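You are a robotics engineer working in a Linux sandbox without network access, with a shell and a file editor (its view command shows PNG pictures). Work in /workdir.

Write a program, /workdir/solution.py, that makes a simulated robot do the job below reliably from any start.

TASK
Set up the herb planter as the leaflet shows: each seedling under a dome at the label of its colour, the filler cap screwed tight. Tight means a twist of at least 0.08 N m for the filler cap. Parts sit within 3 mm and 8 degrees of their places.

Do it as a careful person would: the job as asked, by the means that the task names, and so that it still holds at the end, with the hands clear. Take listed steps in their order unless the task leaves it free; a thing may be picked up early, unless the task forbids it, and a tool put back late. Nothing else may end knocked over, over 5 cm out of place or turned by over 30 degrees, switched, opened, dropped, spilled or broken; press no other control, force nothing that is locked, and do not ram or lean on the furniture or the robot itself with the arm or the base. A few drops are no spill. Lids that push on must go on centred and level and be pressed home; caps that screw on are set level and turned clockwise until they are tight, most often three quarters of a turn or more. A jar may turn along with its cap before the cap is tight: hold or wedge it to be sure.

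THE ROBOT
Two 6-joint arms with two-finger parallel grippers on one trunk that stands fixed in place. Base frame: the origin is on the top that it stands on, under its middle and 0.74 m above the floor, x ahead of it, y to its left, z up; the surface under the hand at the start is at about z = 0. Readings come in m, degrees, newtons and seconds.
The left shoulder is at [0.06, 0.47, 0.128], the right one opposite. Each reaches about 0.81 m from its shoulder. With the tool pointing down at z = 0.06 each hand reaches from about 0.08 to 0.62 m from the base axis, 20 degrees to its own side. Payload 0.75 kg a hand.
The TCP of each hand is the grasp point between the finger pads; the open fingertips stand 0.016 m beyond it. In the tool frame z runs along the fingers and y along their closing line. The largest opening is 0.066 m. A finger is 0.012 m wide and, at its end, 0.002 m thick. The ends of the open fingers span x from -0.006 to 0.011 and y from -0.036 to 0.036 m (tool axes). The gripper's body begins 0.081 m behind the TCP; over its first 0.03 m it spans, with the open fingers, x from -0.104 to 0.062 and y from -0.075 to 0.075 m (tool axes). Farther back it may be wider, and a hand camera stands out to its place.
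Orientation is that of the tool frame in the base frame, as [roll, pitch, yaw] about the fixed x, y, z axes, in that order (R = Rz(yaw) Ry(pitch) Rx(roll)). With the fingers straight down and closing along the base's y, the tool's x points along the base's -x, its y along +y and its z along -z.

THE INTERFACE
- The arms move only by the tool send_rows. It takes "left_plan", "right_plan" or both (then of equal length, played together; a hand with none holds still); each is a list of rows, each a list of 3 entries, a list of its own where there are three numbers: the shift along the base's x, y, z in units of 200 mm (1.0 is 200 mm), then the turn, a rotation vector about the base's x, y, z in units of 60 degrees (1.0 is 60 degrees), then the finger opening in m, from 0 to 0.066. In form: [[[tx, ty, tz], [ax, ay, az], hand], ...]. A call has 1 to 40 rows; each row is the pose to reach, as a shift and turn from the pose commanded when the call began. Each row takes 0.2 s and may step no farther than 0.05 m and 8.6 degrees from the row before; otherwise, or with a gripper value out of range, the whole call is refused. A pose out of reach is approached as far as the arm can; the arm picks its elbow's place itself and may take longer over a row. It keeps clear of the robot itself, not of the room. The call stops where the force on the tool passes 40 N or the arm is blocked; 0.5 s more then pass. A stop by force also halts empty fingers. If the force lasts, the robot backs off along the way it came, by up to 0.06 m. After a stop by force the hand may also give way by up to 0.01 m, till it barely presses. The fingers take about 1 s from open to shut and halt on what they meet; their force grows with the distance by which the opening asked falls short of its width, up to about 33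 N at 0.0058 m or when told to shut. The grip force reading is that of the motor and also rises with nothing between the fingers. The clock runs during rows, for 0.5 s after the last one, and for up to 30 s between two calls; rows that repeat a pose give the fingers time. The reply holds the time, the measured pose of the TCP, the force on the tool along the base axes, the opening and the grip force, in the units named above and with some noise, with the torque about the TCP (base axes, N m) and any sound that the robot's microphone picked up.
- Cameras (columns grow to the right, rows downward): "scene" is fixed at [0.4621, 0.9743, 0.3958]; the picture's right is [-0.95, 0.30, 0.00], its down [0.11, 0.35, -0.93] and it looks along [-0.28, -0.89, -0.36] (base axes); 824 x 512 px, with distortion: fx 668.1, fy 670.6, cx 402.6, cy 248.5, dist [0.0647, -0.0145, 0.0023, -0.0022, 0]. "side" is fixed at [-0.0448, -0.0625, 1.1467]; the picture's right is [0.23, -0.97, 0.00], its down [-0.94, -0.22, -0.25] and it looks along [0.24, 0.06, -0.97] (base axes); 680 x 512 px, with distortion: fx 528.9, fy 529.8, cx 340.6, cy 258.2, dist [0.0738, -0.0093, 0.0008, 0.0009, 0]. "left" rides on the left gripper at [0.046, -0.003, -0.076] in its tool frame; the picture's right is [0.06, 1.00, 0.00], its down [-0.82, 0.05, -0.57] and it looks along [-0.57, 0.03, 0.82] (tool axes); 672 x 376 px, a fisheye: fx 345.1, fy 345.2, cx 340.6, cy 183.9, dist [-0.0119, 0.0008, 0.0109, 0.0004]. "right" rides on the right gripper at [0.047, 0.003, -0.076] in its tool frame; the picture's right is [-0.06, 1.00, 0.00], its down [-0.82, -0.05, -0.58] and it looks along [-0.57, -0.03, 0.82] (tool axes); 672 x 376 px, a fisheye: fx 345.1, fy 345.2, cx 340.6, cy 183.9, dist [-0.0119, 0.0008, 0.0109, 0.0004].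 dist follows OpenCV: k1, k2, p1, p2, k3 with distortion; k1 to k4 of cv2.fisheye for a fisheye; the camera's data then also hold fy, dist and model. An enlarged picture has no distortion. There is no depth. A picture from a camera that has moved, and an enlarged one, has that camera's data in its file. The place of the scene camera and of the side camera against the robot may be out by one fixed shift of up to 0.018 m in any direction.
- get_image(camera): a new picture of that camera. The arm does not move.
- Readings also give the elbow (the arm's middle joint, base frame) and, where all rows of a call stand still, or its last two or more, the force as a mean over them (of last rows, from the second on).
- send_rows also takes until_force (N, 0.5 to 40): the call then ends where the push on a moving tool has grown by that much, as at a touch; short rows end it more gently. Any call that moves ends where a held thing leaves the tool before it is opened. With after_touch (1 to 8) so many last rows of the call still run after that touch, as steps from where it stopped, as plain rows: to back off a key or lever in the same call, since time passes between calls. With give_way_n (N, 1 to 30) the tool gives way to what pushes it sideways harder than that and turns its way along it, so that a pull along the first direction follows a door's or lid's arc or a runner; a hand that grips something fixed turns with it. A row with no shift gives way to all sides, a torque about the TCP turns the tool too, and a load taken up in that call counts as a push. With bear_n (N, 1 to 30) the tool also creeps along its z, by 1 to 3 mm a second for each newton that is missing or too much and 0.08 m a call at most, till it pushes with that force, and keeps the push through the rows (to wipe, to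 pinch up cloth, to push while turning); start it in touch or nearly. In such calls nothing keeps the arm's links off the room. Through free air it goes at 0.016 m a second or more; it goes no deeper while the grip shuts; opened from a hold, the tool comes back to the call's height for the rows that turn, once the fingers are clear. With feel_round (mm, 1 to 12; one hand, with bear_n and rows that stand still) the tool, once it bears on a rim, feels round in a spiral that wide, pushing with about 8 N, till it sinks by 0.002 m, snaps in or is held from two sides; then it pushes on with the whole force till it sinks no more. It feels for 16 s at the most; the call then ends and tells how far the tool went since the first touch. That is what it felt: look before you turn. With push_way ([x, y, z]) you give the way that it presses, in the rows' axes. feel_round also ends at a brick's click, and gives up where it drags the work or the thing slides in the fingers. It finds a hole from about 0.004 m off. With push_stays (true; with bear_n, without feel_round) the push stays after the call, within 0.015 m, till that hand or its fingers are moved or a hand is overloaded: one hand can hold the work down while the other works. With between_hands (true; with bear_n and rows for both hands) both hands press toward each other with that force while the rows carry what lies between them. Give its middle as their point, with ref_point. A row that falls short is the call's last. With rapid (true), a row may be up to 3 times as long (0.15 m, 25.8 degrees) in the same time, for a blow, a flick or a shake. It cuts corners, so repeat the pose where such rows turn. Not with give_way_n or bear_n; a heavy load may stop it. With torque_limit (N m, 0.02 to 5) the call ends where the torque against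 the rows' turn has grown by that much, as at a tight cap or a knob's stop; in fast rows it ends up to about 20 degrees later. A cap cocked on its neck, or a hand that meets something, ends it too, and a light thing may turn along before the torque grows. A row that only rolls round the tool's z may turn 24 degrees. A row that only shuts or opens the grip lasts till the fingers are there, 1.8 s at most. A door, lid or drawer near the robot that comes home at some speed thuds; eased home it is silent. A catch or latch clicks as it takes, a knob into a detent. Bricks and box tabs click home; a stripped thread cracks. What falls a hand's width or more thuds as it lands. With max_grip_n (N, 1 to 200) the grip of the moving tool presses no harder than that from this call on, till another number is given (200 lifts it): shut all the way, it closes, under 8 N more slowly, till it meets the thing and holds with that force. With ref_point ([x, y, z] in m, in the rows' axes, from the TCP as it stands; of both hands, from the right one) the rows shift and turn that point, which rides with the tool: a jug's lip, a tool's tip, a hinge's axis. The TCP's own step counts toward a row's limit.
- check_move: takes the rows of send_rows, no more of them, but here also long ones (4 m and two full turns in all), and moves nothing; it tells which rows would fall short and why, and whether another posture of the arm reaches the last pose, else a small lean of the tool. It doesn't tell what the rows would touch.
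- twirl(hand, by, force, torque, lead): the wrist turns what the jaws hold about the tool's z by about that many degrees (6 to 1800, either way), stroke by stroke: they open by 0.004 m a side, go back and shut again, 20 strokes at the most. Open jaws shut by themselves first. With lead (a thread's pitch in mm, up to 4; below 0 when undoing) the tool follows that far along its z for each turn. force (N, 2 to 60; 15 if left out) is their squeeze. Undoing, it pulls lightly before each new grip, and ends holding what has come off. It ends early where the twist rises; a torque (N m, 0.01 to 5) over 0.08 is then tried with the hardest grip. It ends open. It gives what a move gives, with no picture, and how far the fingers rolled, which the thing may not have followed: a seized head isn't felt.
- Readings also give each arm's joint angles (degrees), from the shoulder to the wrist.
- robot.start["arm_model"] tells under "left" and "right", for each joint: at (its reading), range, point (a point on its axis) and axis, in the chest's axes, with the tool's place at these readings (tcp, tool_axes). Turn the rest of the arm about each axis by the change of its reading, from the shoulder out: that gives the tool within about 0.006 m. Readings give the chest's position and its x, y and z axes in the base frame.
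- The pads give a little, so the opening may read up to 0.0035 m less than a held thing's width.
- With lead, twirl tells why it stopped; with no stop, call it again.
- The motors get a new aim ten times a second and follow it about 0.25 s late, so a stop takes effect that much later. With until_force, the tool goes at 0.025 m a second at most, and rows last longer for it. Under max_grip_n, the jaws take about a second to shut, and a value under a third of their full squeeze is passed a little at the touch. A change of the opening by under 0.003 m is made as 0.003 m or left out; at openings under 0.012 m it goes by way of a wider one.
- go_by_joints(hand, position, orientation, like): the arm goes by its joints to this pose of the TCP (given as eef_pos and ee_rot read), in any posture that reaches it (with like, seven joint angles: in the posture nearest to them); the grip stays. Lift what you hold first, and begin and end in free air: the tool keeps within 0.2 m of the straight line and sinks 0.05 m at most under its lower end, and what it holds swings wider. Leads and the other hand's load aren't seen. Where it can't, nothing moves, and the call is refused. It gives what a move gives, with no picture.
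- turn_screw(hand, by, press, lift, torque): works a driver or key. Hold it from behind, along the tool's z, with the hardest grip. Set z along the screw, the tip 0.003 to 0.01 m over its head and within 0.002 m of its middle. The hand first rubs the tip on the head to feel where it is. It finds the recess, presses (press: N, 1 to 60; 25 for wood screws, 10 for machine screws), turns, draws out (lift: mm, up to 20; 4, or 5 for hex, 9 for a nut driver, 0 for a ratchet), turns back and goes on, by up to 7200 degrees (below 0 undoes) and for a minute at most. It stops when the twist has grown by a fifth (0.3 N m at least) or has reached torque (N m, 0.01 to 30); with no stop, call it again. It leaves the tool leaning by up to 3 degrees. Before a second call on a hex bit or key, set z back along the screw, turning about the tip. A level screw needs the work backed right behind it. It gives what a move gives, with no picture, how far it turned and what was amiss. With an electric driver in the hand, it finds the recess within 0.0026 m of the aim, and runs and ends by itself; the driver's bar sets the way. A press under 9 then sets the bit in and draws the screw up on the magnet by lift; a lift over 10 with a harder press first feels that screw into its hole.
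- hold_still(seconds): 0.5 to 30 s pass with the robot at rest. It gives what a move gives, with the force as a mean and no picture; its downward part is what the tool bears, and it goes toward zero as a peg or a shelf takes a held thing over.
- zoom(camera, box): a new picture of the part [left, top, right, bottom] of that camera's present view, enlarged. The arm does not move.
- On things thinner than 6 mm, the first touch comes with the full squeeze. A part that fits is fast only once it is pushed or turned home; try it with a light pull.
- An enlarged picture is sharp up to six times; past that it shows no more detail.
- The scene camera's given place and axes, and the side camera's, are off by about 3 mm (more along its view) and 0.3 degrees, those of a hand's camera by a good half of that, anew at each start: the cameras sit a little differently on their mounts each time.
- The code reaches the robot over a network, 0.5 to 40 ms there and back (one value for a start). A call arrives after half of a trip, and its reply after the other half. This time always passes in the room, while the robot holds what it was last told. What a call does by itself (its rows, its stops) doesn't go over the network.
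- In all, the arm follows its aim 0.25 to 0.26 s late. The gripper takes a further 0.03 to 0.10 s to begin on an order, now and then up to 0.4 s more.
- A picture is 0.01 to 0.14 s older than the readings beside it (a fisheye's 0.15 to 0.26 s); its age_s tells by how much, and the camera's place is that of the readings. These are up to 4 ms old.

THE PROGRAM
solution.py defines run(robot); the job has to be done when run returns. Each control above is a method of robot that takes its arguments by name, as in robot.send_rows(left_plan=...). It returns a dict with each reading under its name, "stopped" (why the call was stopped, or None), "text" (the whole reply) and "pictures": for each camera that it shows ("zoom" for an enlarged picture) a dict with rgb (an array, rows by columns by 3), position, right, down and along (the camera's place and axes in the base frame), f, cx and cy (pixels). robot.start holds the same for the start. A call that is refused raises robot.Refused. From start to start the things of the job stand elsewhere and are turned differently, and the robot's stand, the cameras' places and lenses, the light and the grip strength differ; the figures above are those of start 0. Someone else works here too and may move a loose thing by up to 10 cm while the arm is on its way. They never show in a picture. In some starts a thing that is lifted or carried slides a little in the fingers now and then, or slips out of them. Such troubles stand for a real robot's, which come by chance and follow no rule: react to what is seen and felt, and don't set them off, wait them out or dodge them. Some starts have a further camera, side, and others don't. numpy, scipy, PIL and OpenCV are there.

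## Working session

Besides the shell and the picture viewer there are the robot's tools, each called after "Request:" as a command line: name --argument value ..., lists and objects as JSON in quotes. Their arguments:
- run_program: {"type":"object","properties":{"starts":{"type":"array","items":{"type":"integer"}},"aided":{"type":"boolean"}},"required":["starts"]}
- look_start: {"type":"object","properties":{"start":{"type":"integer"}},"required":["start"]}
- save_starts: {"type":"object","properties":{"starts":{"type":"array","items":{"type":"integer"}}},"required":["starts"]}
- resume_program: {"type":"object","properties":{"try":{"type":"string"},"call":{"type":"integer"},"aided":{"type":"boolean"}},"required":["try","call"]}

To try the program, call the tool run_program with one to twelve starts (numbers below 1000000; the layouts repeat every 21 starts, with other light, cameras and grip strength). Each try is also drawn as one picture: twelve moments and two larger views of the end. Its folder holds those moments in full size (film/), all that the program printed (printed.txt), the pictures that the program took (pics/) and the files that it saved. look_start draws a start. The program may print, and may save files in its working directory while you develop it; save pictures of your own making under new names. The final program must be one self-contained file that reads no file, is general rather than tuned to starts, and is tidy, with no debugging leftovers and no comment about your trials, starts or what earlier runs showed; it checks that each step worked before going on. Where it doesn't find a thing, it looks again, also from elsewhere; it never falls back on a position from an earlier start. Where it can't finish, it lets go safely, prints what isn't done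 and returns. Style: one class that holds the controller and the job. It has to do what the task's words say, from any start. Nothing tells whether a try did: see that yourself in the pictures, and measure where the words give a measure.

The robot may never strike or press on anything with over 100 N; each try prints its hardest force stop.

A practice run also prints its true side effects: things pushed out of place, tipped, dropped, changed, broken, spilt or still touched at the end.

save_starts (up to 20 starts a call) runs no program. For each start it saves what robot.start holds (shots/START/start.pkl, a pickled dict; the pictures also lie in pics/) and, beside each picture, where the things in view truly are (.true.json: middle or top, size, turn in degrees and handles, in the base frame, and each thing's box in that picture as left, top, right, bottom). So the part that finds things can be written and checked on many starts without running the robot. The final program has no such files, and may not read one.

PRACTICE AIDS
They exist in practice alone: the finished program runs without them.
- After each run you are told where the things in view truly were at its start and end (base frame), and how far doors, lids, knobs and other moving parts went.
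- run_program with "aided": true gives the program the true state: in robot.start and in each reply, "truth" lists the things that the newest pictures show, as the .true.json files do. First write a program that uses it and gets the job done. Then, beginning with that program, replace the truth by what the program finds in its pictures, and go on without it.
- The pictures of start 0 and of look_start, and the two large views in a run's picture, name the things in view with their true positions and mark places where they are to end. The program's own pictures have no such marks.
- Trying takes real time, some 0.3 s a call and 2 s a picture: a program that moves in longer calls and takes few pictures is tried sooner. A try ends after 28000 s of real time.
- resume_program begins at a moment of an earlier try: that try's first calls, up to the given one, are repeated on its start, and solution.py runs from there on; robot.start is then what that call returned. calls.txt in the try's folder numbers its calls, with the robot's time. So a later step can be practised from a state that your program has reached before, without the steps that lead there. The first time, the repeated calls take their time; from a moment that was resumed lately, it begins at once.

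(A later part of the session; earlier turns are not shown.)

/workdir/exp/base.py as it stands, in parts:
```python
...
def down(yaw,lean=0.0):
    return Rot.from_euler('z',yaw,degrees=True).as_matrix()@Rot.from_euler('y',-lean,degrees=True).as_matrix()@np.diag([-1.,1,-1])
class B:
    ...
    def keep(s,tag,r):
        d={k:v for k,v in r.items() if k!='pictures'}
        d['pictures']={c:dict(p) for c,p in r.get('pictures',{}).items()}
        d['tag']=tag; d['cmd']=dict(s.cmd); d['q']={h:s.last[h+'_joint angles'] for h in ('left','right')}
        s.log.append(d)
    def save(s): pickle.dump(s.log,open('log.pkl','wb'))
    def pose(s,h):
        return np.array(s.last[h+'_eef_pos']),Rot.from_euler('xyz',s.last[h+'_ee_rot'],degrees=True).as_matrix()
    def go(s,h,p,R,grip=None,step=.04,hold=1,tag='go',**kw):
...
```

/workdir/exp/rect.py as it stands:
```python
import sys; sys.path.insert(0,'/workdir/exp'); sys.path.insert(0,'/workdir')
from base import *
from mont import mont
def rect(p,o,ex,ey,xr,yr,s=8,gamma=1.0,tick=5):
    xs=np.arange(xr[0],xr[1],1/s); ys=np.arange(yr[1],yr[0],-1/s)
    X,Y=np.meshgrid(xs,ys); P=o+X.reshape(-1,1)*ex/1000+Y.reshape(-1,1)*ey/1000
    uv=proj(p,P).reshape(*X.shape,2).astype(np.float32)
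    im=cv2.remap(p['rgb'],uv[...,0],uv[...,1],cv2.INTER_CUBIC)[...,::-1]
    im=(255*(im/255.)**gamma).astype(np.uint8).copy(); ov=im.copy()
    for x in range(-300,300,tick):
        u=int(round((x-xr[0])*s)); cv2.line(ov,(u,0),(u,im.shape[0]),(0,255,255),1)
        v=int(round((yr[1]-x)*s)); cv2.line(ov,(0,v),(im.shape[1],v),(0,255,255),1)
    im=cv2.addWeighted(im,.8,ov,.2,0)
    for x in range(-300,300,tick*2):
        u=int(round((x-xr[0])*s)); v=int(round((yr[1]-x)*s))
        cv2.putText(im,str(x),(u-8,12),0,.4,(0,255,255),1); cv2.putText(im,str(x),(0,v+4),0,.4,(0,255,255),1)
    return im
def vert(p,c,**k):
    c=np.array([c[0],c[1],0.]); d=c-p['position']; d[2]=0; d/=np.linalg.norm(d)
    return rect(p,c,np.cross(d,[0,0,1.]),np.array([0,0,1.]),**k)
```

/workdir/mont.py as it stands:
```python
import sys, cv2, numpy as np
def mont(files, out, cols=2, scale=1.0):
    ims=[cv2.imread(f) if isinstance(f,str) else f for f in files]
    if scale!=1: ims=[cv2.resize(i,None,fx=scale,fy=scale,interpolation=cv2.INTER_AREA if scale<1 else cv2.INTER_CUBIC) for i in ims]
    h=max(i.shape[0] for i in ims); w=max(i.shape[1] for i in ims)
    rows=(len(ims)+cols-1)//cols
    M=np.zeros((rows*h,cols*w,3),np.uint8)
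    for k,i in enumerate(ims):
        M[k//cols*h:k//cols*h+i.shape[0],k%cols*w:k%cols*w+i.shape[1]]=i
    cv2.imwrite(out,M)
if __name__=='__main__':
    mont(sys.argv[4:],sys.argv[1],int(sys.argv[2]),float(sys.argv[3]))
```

View /workdir/tmp/a.png

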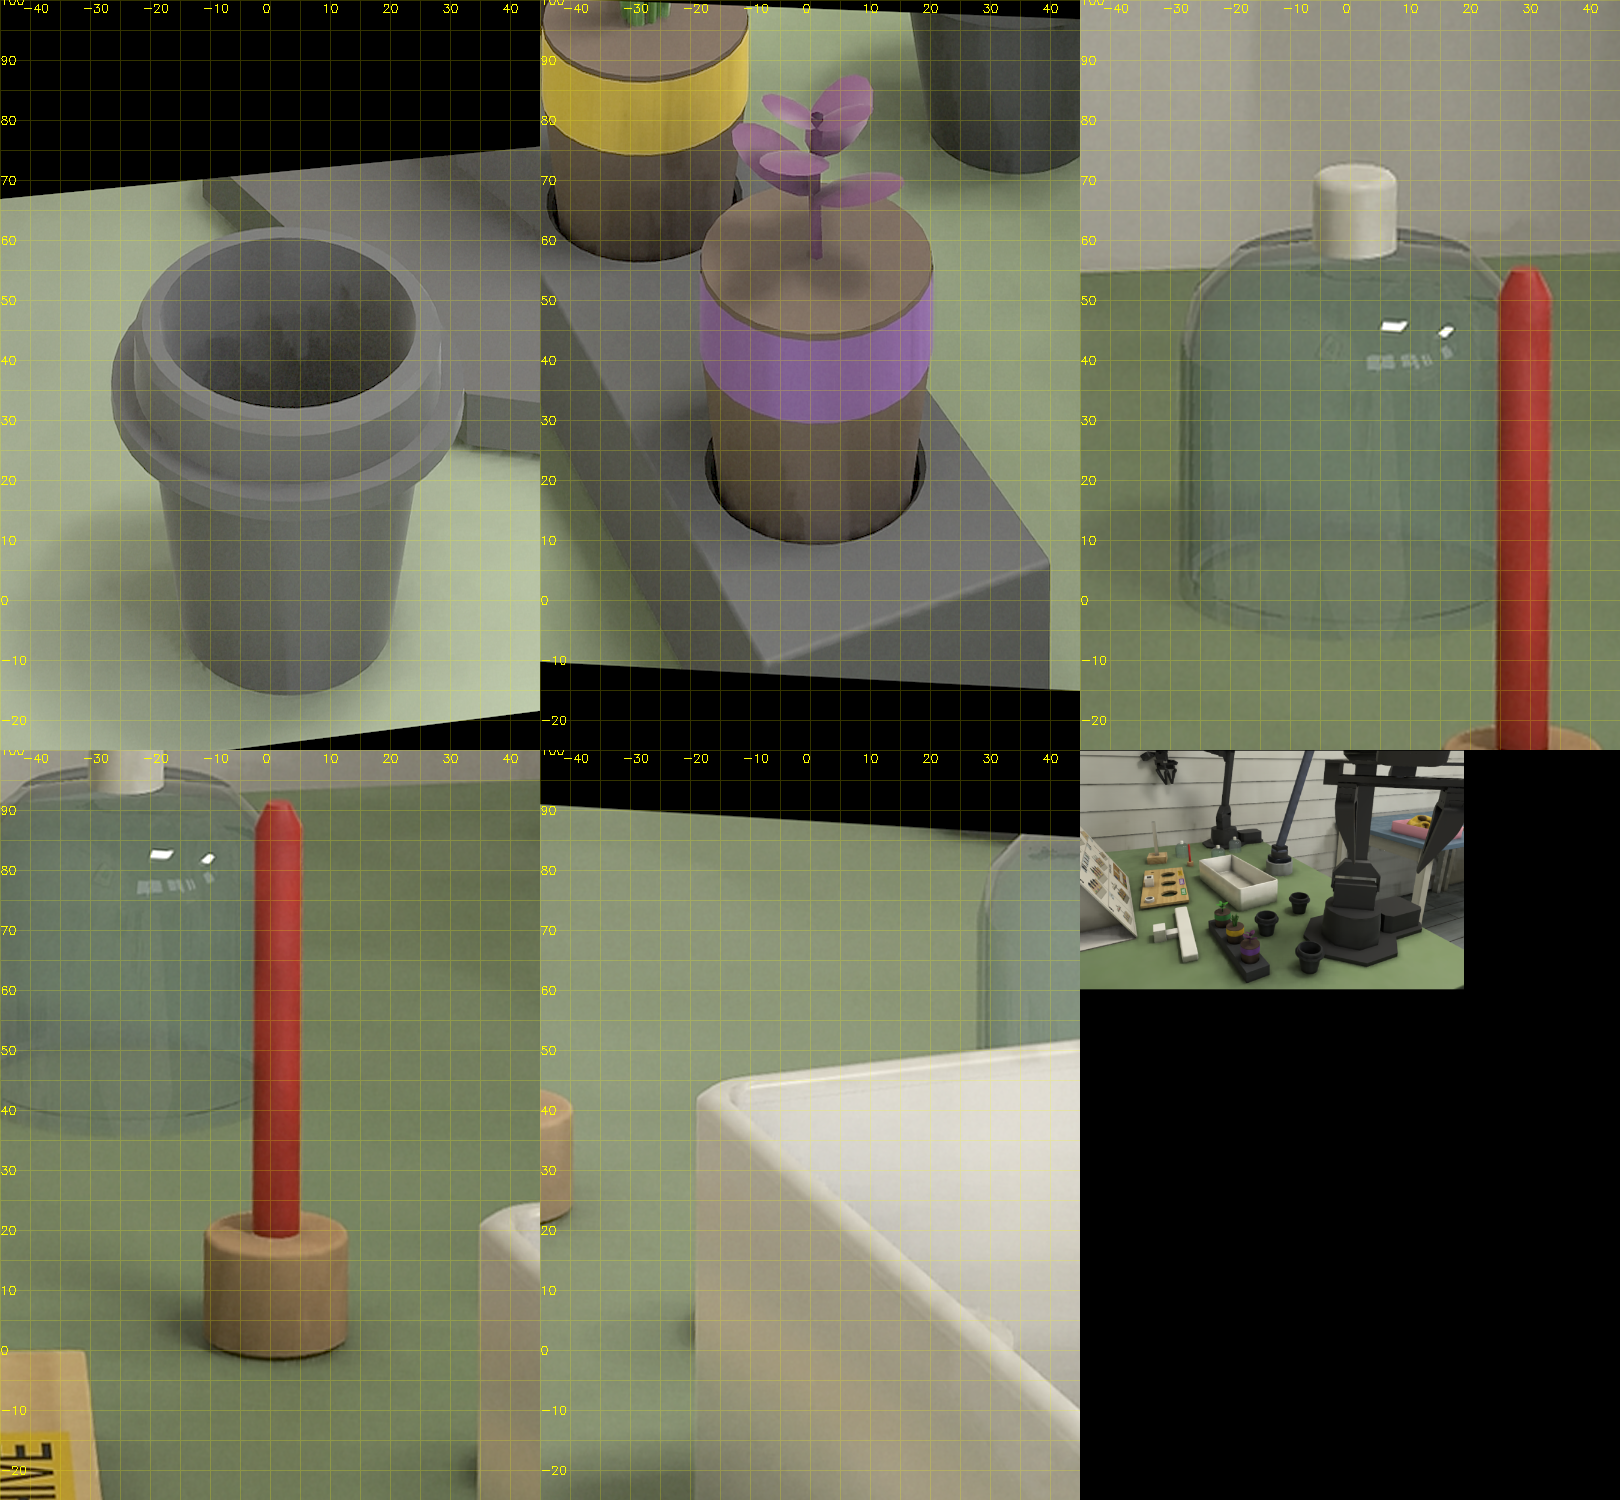

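```bash
cd /workdir; python3 - <<'E'
import sys; sys.path.insert(0,'exp')
from rect import *
L=pickle.load(open('runs/004_start5/log.pkl','rb'))
def top(i,c,yaw,z,xr,yr,s=6,g=.8):
    a=np.radians(yaw); ex=np.array([np.cos(a),np.sin(a),0]); ey=np.array([-np.sin(a),np.cos(a),0])
    return rect(L[i]['pictures']['zoom'],np.array([c[0],c[1],z]),ex,ey,xr,yr,s,g)
a=top(28,(.41,-.026),-97,.014,(-160,-40),(-75,75),5); b=top(29,(.41,-.026),-97,.014,(-60,60),(-75,75),5); c=top(30,(.41,-.026),-97,.014,(40,160),(-75,75),5)
d=top(26,(.207,.088),-83,.07,(40,160),(-75,75),5); e=top(42,(.434,.285),-96,.03,(-60,60),(-75,75),5); f=top(43,(.434,.285),-96,.016,(0,120),(-75,75),5)
mont([a,b,c,d,e,f],'tmp/a.png',3)
mont([L[i]['pictures']['zoom']['rgb'][...,::-1] for i in (7,8,21,5)],'tmp/b.png',2,.9)
E
```

```text
(no output)
```

View /workdir/tmp/a.png

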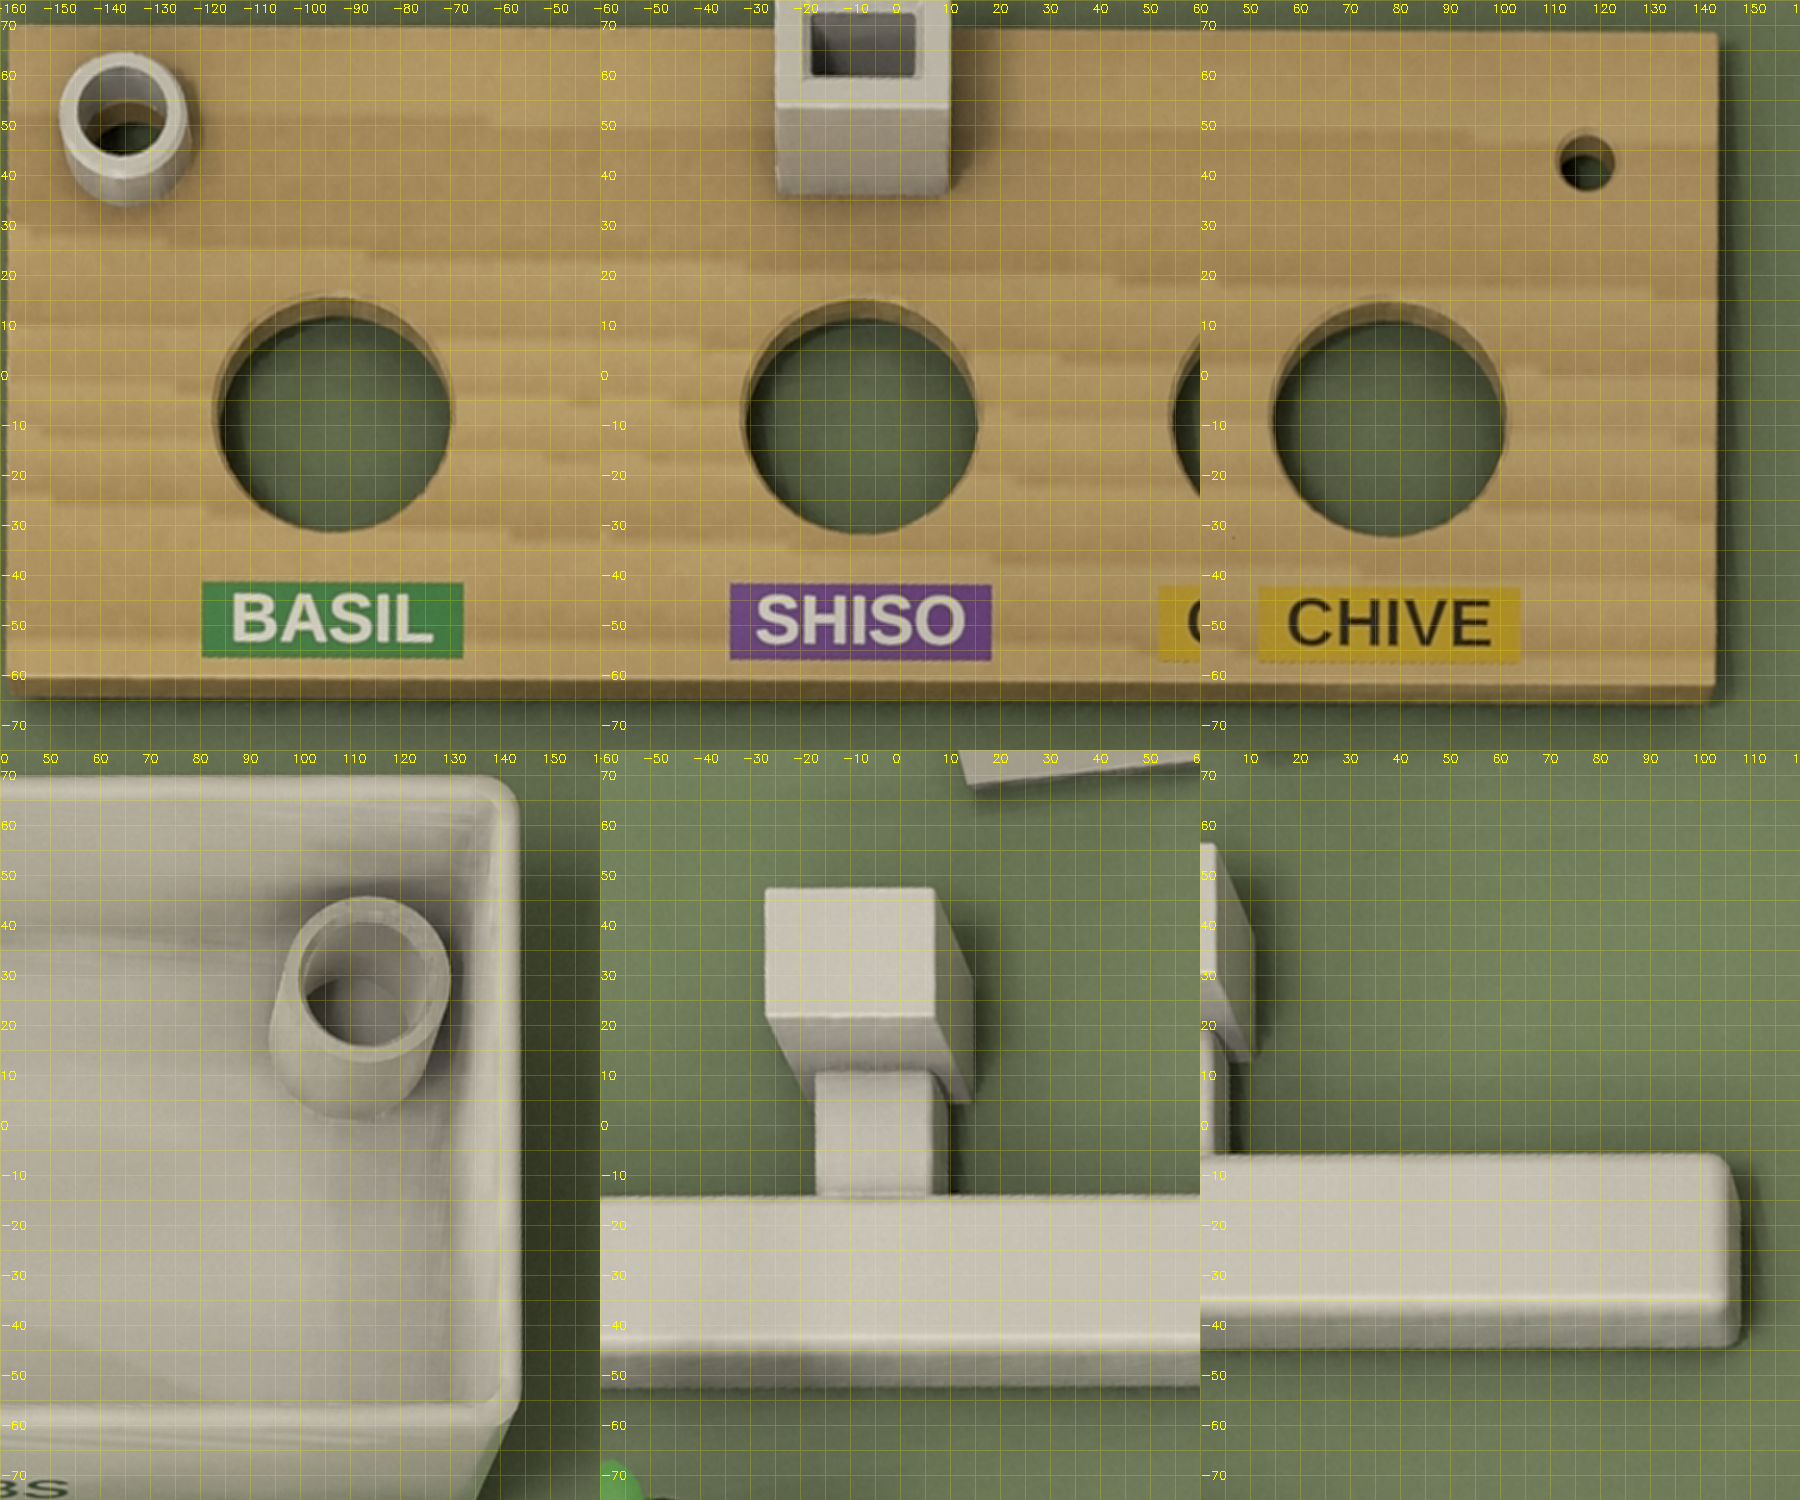

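View /workdir/tmp/b.png

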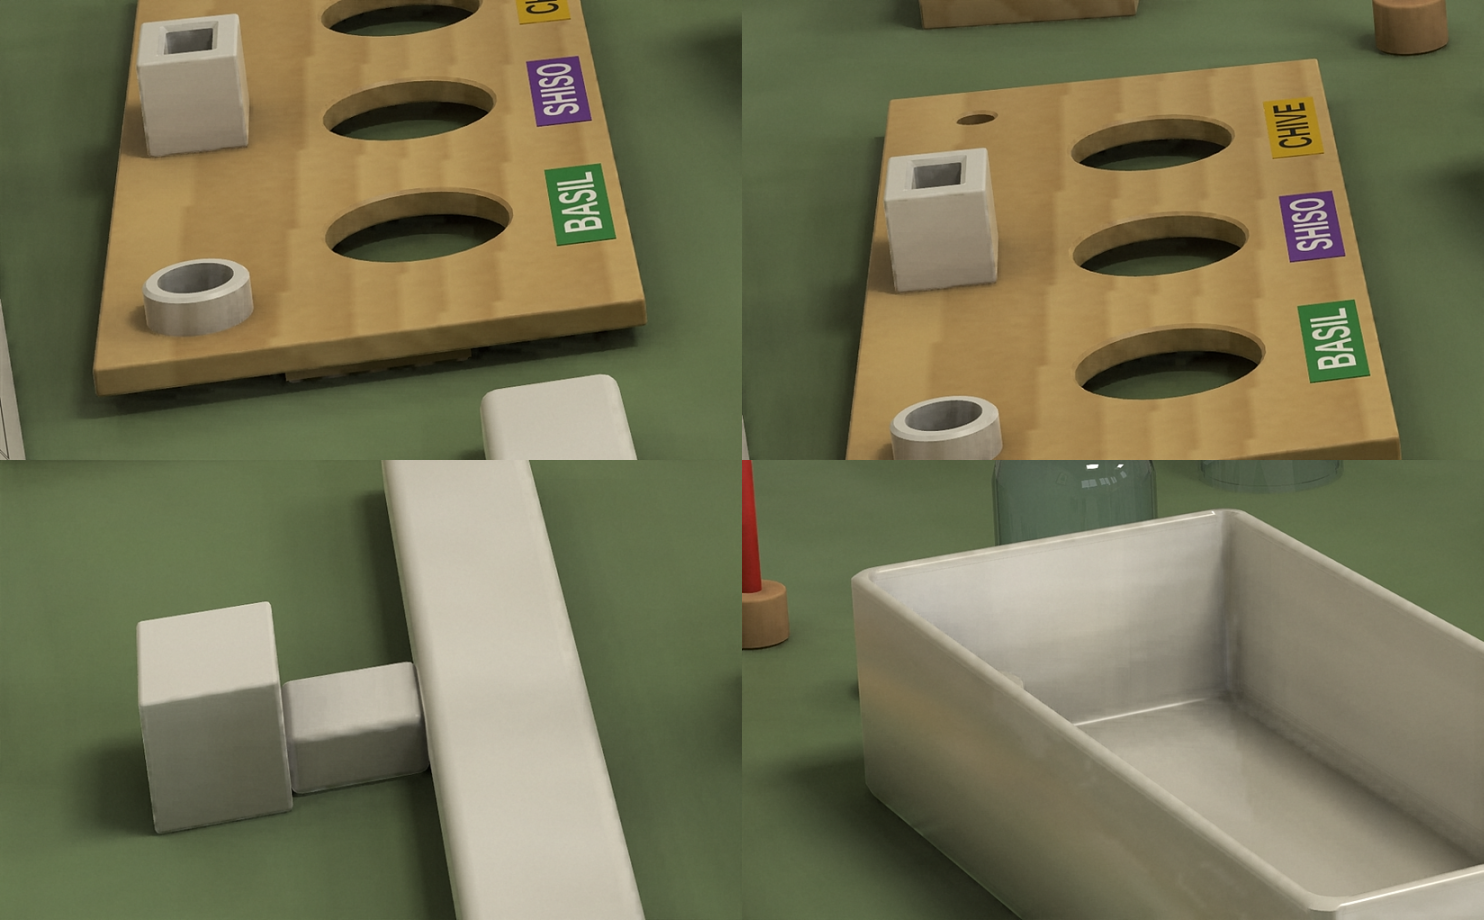

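```bash
cd /workdir
cat > exp/kin.py <<'E'
import numpy as np
from scipy.spatial.transform import Rotation as Rot
IDX=[0,1,3,4,5,6]
def rod(w):
    a=np.linalg.norm(w)
    if a<1e-12: return np.eye(3)
    k=w/a; K=np.array([[0,-k[2],k[1]],[k[2],0,-k[0]],[-k[1],k[0],0]])
    return np.eye(3)+np.sin(a)*K+(1-np.cos(a))*K@K
class Kin:
    def __init__(s,m,chest=(0,0,.128)):
        s.at=np.radians(m['at'])[IDX]; s.pt=np.array(m['point'])[IDX]+chest; s.ax=np.array(m['axis'])[IDX]; s.ax/=np.linalg.norm(s.ax,axis=1)[:,None]
        s.tcp=np.array(m['tcp'])+chest; s.R=Rot.from_matrix(np.array(m['tool_axes']).T).as_matrix()
    def fk(s,q):
        R=np.eye(3); t=np.zeros(3); A=[];P=[]
        for a,p,d in zip(s.ax,s.pt,q-s.at):
            A.append(R@a); P.append(R@p+t); Q=rod(a*d); t=t+R@(p-Q@p); R=R@Q
        p=R@s.tcp+t; A=np.array(A); P=np.array(P)
        return p,R@s.R,np.vstack([np.cross(A,p-P).T,A.T])
    def ik(s,p,R,q):
        q=q.copy()
        for _ in range(30):
            p1,R1,J=s.fk(q); e=np.r_[p-p1,Rot.from_matrix(R@R1.T).as_rotvec()]
            q+=np.linalg.solve(J.T@J+1e-8*np.eye(6),J.T@e)
            if np.abs(e).max()<1e-7: break
        return q
def rpose(d,h): return np.array(d[h+'_eef_pos']),Rot.from_euler('xyz',d[h+'_ee_rot'],degrees=True).as_matrix()
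E
python3 - <<'E'
import sys,pickle; sys.path.insert(0,'exp')
from kin import *
np.set_printoptions(precision=2,suppress=True,linewidth=200)
L=pickle.load(open('runs/003_start0/log.pkl','rb')); K=Kin(L[0]['arm_model']['left'])
for d in L[:24]:
    if 'left_eef_pos' not in d: continue
    q=np.radians(d['left_joint angles'])[IDX]; p,R,J=K.fk(q); pr,Rr=rpose(d,'left')
    qc=K.ik(*d['cmd']['left'],q); tau=J.T@np.r_[d['left_contact_force'],d['left_ft_torque']]
    print('fk err',(p-pr)*1000,Rot.from_matrix(R@Rr.T).as_rotvec(degrees=True),'q',np.degrees(q).round(0),'cmd-q',np.degrees(qc-K.ik(pr,Rr,q)),'tau',tau)
print()
for d in L[26:]:
    if 'left_eef_pos' not in d: continue
    q=np.radians(d['left_joint angles'])[IDX]; p,R,J=K.fk(q); pr,Rr=rpose(d,'left'); tau=J.T@np.r_[d['left_contact_force'],d['left_ft_torque']]
    print(d['cmd']['left'][0]*1000,pr*1000,np.degrees(q),tau)
E
```

```text
fk err [-0.01 -0.09  0.15] [ 0.07  0.03 -0.12] q [  8. -13.  88.  -0. 106.   8.] cmd-q [0. 0. 0. 0. 0. 0.] tau [-0.05 -0.13 -0.38 -0.09 -0.1   0.02]
fk err [-0.15 -0.22 -0.04] [ 0.04  0.05 -0.06] q [ 35. -13.  99.   0.  93.   5.] cmd-q [ 0.27  0.91  0.16 -0.11 -0.06 -0.04] tau [-0.51 -1.43 -2.14 -0.4  -0.09  0.01]
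fk err [0.29 0.23 0.02] [-0.04 -0.01  0.05] q [53. 16. 74. -0. 90. 52.] cmd-q [-0.21  0.03 -0.39  0.45 -0.05  0.19] tau [-0.36  1.93  6.11 -0.05  3.6  -0.03]
fk err [ 0.25  0.02 -0.19] [0.   0.06 0.04] q [57. 16. 81. -0. 82.  7.] cmd-q [ 0.08  0.33 -0.17  0.15  0.23 -0.34] tau [-0.71 -2.39 -3.24 -0.38 -1.03  0.03]
fk err [-0.22  0.13 -0.46] [ 0.12 -0.01  0.  ] q [ 56.   8.  94.   0.  79. -34.] cmd-q [ 0.06 -1.43  0.19 -0.41 -0.13 -0.07] tau [ 0.12 -0.59 -5.49  0.02 -3.29  0.  ]
fk err [ 0.37 -0.24  0.29] [-0.1   0.05 -0.02] q [ 64.  15.  89. -12.  66.  47.] cmd-q [-0.17  0.42 -1.15  0.42  0.07 -0.27] tau [-1.    1.39  5.55  0.21  3.6   0.03]
fk err [0.05 0.2  0.49] [-0.04 -0.    0.02] q [71. 15. 84. -1. 83. 71.] cmd-q [-0.22 -1.66 -0.53  0.95 -0.24 -0.35] tau [-0.25  3.08  2.83 -0.16  0.28 -0.06]
fk err [ 0.27 -0.26  0.49] [-0.09 -0.06  0.08] q [ 64. -21. 125.  -2.  57.   4.] cmd-q [-0.35 -0.59  0.23  0.18 -0.25 -0.34] tau [ 0.62 -0.69 -4.98  0.22 -2.51 -0.01]
fk err [-0.21  0.32 -0.35] [0.07 0.06 0.06] q [ 48.   3. 107.   0.  70. -12.] cmd-q [-0.04  0.7  -1.04 -0.31  0.28  0.27] tau [0.14 1.5  5.66 0.15 2.8  0.02]
fk err [-0.23 -0.16  0.43] [-0.07  0.03  0.02] q [ 48.   2.  86.   0.  94. -12.] cmd-q [-0.13 -1.32 -0.61 -0.24  0.14  0.15] tau [-0.03  2.8   2.88  0.03  0.12 -0.07]
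fk err [-0.21 -0.13 -0.1 ] [-0.12  0.02  0.05] q [ 48.   3. 106.   0.  70. -12.] cmd-q [-0.04  0.74  0.09 -0.21 -0.36  0.13] tau [-0.01 -1.96 -2.45  0.07 -0.35  0.04]
fk err [-0.43  0.14 -0.11] [0.04 0.09 0.05] q [51. 25. 74. -1. 82. 91.] cmd-q [-0.23 -0.13 -0.39  0.69 -0.6  -0.14] tau [-0.45  1.25  4.29 -0.17  2.93 -0.04]
fk err [0.2  0.19 0.  ] [-0.05  0.02 -0.01] q [ 51.  25.  74.  -0.  82. 151.] cmd-q [-0.29 -0.45  0.23  0.46 -1.24 -0.36] tau [-0.18  0.75  2.87 -0.05  2.01 -0.04]

[300. 100. 200.] [277.2  99.  175.7] [60.  15.6 79.3 -0.7 87.2 76.1] [-0.27 -0.89 -5.74 -0.25 -3.95  0.01]
[301. 100. 200.] [276.9  99.3 175.8] [60.  15.6 79.4 -0.6 87.2 75.9] [-0.39 -0.44 -4.63 -0.28 -3.33  0.03]
[302. 100. 200.] [276.9  99.4 175.9] [60.  15.5 79.4 -0.6 87.2 75.8] [ 0.15  0.33 -2.66 -0.01 -2.29  0.04]
[303. 100. 200.] [277.2  99.6 176. ] [59.9 15.5 79.4 -0.6 87.2 75.7] [ 0.43  1.22 -0.56  0.11 -1.24  0.04]
[304. 100. 200.] [278.1 100.  176.5] [59.8 15.5 79.4 -0.6 87.2 75.6] [ 0.25  1.12  0.23  0.01 -0.47  0.  ]
[305. 100. 200.] [278.9 100.9 176.4] [59.6 15.5 79.3 -0.6 87.2 75.4] [ 0.53  1.75  0.66  0.17 -0.55 -0.01]
[304. 100. 200.] [279.  100.9 176.6] [59.6 15.5 79.3 -0.6 87.2 75.4] [ 0.36  0.76 -1.39  0.05 -1.54 -0.04]
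[303. 100. 200.] [278.9 101.  176.7] [59.6 15.5 79.3 -0.6 87.2 75.4] [-0.14  0.3  -2.86 -0.16 -2.35 -0.07]
[302. 100. 200.] [278.3 100.2 176.8] [59.8 15.4 79.3 -0.6 87.2 75.5] [-0.09  0.15 -2.86 -0.17 -2.31 -0.05]
[301. 100. 200.] [278.2 100.2 176.8] [59.8 15.4 79.4 -0.6 87.2 75.5] [-0.06 -0.03 -3.04 -0.14 -2.33 -0.02]
[300. 100. 200.] [276.6  99.8 177.1] [60.  15.4 79.4 -0.6 87.2 75.7] [-0.6  -0.71 -4.77 -0.37 -3.25 -0.03]
[300. 100. 201.] [276.5  99.9 177.2] [60.  15.4 79.4 -0.6 87.2 75.7] [-0.38  1.02 -1.36 -0.25 -1.86  0.04]
[300. 100. 202.] [276.4  99.9 177.4] [60.  15.3 79.4 -0.6 87.2 75.7] [ 0.1   1.1  -1.08 -0.04 -1.67 -0.  ]
[300. 100. 203.] [276.  100.4 177.2] [60.  15.3 79.4 -0.6 87.4 75.7] [-0.19  1.62  0.07 -0.15 -1.07  0.01]
[300. 100. 204.] [275.7 100.8 177.5] [60.  15.3 79.4 -0.6 87.6 75.7] [-0.04  1.95  0.13 -0.06 -1.23  0.01]
[300. 100. 203.] [275.8 100.5 178.1] [60.  15.3 79.4 -0.6 87.6 75.7] [-0.36  1.59 -0.15 -0.22 -1.24 -0.04]
[300. 100. 202.] [275.8 100.5 178.3] [60.  15.2 79.4 -0.6 87.6 75.7] [-0.16  0.95 -1.82 -0.15 -1.83 -0.03]
[300. 100. 201.] [275.8 100.5 178.4] [60.  15.2 79.4 -0.6 87.6 75.7] [-0.24  0.37 -1.12 -0.12 -0.86  0.01]
[300. 100. 200.] [276.2  99.9 178.4] [60.  15.2 79.4 -0.6 87.3 75.7] [-0.35 -0.88 -4.18 -0.28 -2.5  -0.04]
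```

```bash
cd /workdir; cat exp/base.py exp/kin.py > solution.py; cat >> solution.py <<'E'
def run(robot):
    b=B(robot); h='left'; K=Kin(robot.start['arm_model'][h])
    def q(): return K.ik(*b.pose(h),np.radians(b.last[h+'_joint angles'])[IDX])
    b.go(h,[.30,.25,.25],down(-40),tag='A')
    for k in range(4): b.go(h,*b.cmd[h],hold=1,tag='A hold')
    b.go(h,[.30,.15,.16],down(-50),hold=10,tag='B')
    for k in range(2): b.go(h,*b.cmd[h],hold=10,tag='B hold')
    b.last=robot.hold_still(seconds=3); b.keep('B still',b.last)
    qc=K.ik(*b.cmd[h],q())
    for s in [1]*10+[-1]*16+[1]*12:
        qc=qc+np.radians(.25*s)*np.array([1,1,1,1,1,1]); p,R,_=K.fk(qc); b.go(h,p,R,tag='step')
    for s in [1,1,-1,-1,-1,1,1,-1,1]:
        qc=qc+np.radians(2*s)*np.array([1,1,-1,1,1,1]); p,R,_=K.fk(qc); b.go(h,p,R,tag='big')
    for k in range(3):
        p,R=b.cmd[h]
        b.go(h,p+[0,0,.04],R,step=.005,tag='slow up'); b.go(h,p,R,step=.005,tag='slow down')
    b.save()
E
cat > exp/an1.py <<'E'
import sys,pickle; sys.path.insert(0,'exp')
from kin import *
np.set_printoptions(precision=2,suppress=True,linewidth=200,floatmode='fixed',sign=' ')
L=pickle.load(open(sys.argv[1]+'/log.pkl','rb')); K=Kin(L[0]['arm_model']['left']); q0=None
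for d in L:
    if 'left_eef_pos' not in d: continue
    q=np.radians(d['left_joint angles'])[IDX]; pr,Rr=rpose(d,'left'); q=K.ik(pr,Rr,q); p,R,J=K.fk(q)
    qc=K.ik(*d['cmd']['left'],q); tau=J.T@np.r_[d['left_contact_force'],d['left_ft_torque']]
    if q0 is None: q0=q
    print(d['tag'][:6].ljust(6),'dq',np.degrees(q-q0),'c-q',np.degrees(qc-q),'tau',tau[[0,1,2,4]],'e',((pr-d['cmd']['left'][0])*1000).round(1)); q0=q
E
```

```text
(no output)
```

Request:
run_program --starts '[0]'

```text
start 0: the program ran to its end; ended at 76 s after 62 calls; force stops 0; side effects: none; picture: runs/005_start0/film.png
truly, at the start (base frame, m): planter tank middle [0.218, 0.074, 0.035], turned -94.0 degrees; level float middle [0.525, -0.233, 0.045], turned 39.0 degrees; planter deck middle [0.384, 0.065, 0.021], turned -91.0 degrees; planting cup middle [0.071, 0.277, 0.024], turned -131.0 degrees; basil seedling middle [0.31, 0.299, 0.044], turned -90.0 degrees; seedling dome middle [0.275, -0.158, 0.035], turned -106.0 degrees; planting cup middle [0.178, 0.311, 0.024], turned 155.0 degrees; shiso seedling middle [0.328, 0.536, 0.04], turned -144.0 degrees; seedling dome middle [0.171, -0.136, 0.035], turned -81.0 degrees; planting cup middle [0.217, 0.411, 0.024], turned 12.0 degrees; chive seedling middle [0.31, 0.45, 0.044], turned -136.0 degrees; seedling dome middle [0.051, -0.32, 0.035], turned -74.0 degrees; lamp post middle [0.289, -0.376, 0.084], turned -126.0 degrees; lamp hood middle [0.423, 0.374, 0.015], turned -91.0 degrees; filler cap middle [0.367, -0.197, 0.008], turned -136.0 degrees; post holder middle [0.289, -0.376, 0.014], turned -126.0 degrees
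truly, at the end (base frame, m): planter tank middle [0.218, 0.074, 0.035], turned -94.0 degrees; level float middle [0.525, -0.233, 0.045], turned 39.0 degrees; planter deck middle [0.384, 0.065, 0.021], turned -91.0 degrees; planting cup middle [0.071, 0.277, 0.024], turned -131.0 degrees; basil seedling middle [0.31, 0.299, 0.044], turned -90.0 degrees; seedling dome middle [0.275, -0.158, 0.035], turned -106.0 degrees; planting cup middle [0.178, 0.311, 0.024], turned 155.0 degrees; shiso seedling middle [0.328, 0.536, 0.04], turned -144.0 degrees; seedling dome middle [0.171, -0.136, 0.035], turned -81.0 degrees; planting cup middle [0.217, 0.411, 0.024], turned 12.0 degrees; chive seedling middle [0.31, 0.45, 0.044], turned -136.0 degrees; seedling dome middle [0.051, -0.32, 0.035], turned -74.0 degrees; lamp post middle [0.289, -0.376, 0.084], turned -126.0 degrees; lamp hood middle [0.423, 0.374, 0.015], turned -91.0 degrees; filler cap middle [0.367, -0.197, 0.008], turned -136.0 degrees; post holder middle [0.289, -0.376, 0.014], turned -126.0 degrees
 [5.6, -6.3, 0.1] None [] real 0.5
step left t 44.7 err mm [ 1.8 -0.5 -5. ] deg [ 0.2  0.1 -0.3] F [6.9, -7.8, 3.1] None [] real 0.5
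step left t 45.6 err mm [ 1.1 -0.2 -3.6] deg [0.1 0.1 0.1] F [6.7, -7.7, 3.7] None [] real 0.6
step left t 46.5 err mm [ 1.2 -0.2 -2.1] deg [-0.2 -0.   0. ] F [5.0, -6.2, 3.6] None [] real 1.0
step left t 47.5 err mm [ 1.1 -0.1 -0.7] deg [-0.2 -0.3  0. ] F [4.9, -5.5, 3.9] None [] real 0.6
step left t 48.4 err mm [ 0.7 -0.2  2. ] deg [-0.4 -0.5  0.1] F [3.2, -4.0, 4.1] None [] real 0.5
step left t 49.3 err mm [1.1 0.1 3.2] deg [-0.6 -0.7  0. ] F [3.3, -2.8, 4.8] None [] real 0.5
step left t 50.2 err mm [1.5 0.6 2.8] deg [-0.7 -0.4 -0. ] F [0.3, 0.9, 3.0] None [] real 0.5
step left t 51.1 err mm [1.1 0.4 2.7] deg [-0.8 -0.6 -0.1] F [3.3, -3.4, 5.7] None [] real 0.5
step left t 52.1 err mm [0.4 1.1 1.7] deg [-0.2 -0.2 -0.2] F [-1.2, 3.7, 0.6] None [] real 0.9
step left t 53.0 err mm [ 1.5 -0.1  2.6] deg [-0.5 -0.4 -0.3] F [1.4, -0.7, 4.4] None [] real 0.6
big left t 53.9 err mm [-0.6  3.1 -1. ] deg [ 0.3 -0.2 -0. ] F [-8.5, 14.8, -5.8] None [] real 0.5
big left t 54.8 err mm [-0.7  3.2 -1.4] deg [ 0.1 -0.2  0.1] F [-8.0, 14.1, -4.6] None [] real 0.6
big left t 55.8 err mm [-1.3 -0.5 -9.6] deg [ 1.3  0.8 -0. ] F [9.5, -15.6, 2.3] None [] real 0.5
big left t 56.7 err mm [-1.6 -0.9 -9.9] deg [ 1.   1.1 -0.2] F [10.2, -15.0, 2.2] None [] real 0.5
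big left t 57.6 err mm [-1.8 -1.2 -9.4] deg [1.1 0.9 0.1] F [11.0, -14.1, 2.2] None [] real 1.0
big left t 58.5 err mm [-1.9  3.2 -1.2] deg [ 0.1 -0.  -0.2] F [-9.3, 13.8, -4.5] None [] real 0.6
big left t 59.4 err mm [-0.9  3.3 -0.5] deg [ 0.2 -0.2 -0. ] F [-7.7, 14.8, -5.2] None [] real 0.6
big left t 60.4 err mm [-1.5 -2.3 -7.5] deg [ 1.1  0.9 -0.1] F [9.7, -15.1, 2.6] None [] real 0.6
big left t 61.3 err mm [-1.   3.2 -0.7] deg [0.4 0.  0.1] F [-8.9, 14.4, -5.4] None [] real 0.6
slow up left t 63.8 err mm [ -0.9   1.6 -12.7] deg [1.4 0.7 0.1] F [-2.5, 4.4, -8.3] None [] real 1.3
slow down left t 66.3 err mm [0.4 0.3 2.2] deg [-0.2 -0.3  0.3] F [4.4, -4.9, 5.4] None [] real 1.8
slow up left t 68.8 err mm [ -0.5   0.7 -10.5] deg [ 1.2  0.6 -0. ] F [-3.0, 5.9, -9.2] None [] real 1.4
slow down left t 71.4 err mm [-0.3  0.8  1.6] deg [-0.1 -0.3  0.3] F [3.3, -5.0, 5.8] None [] real 1.7
slow up left t 73.9 err mm [ -0.8   0.9 -11. ] deg [ 1.2  0.7 -0. ] F [-1.5, 2.1, -7.0] None [] real 1.3
slow down left t 76.4 err mm [-0.   0.3  2.4] deg [-0.2 -0.3  0.2] F [3.1, -4.6, 5.3] None [] real 1.7
```

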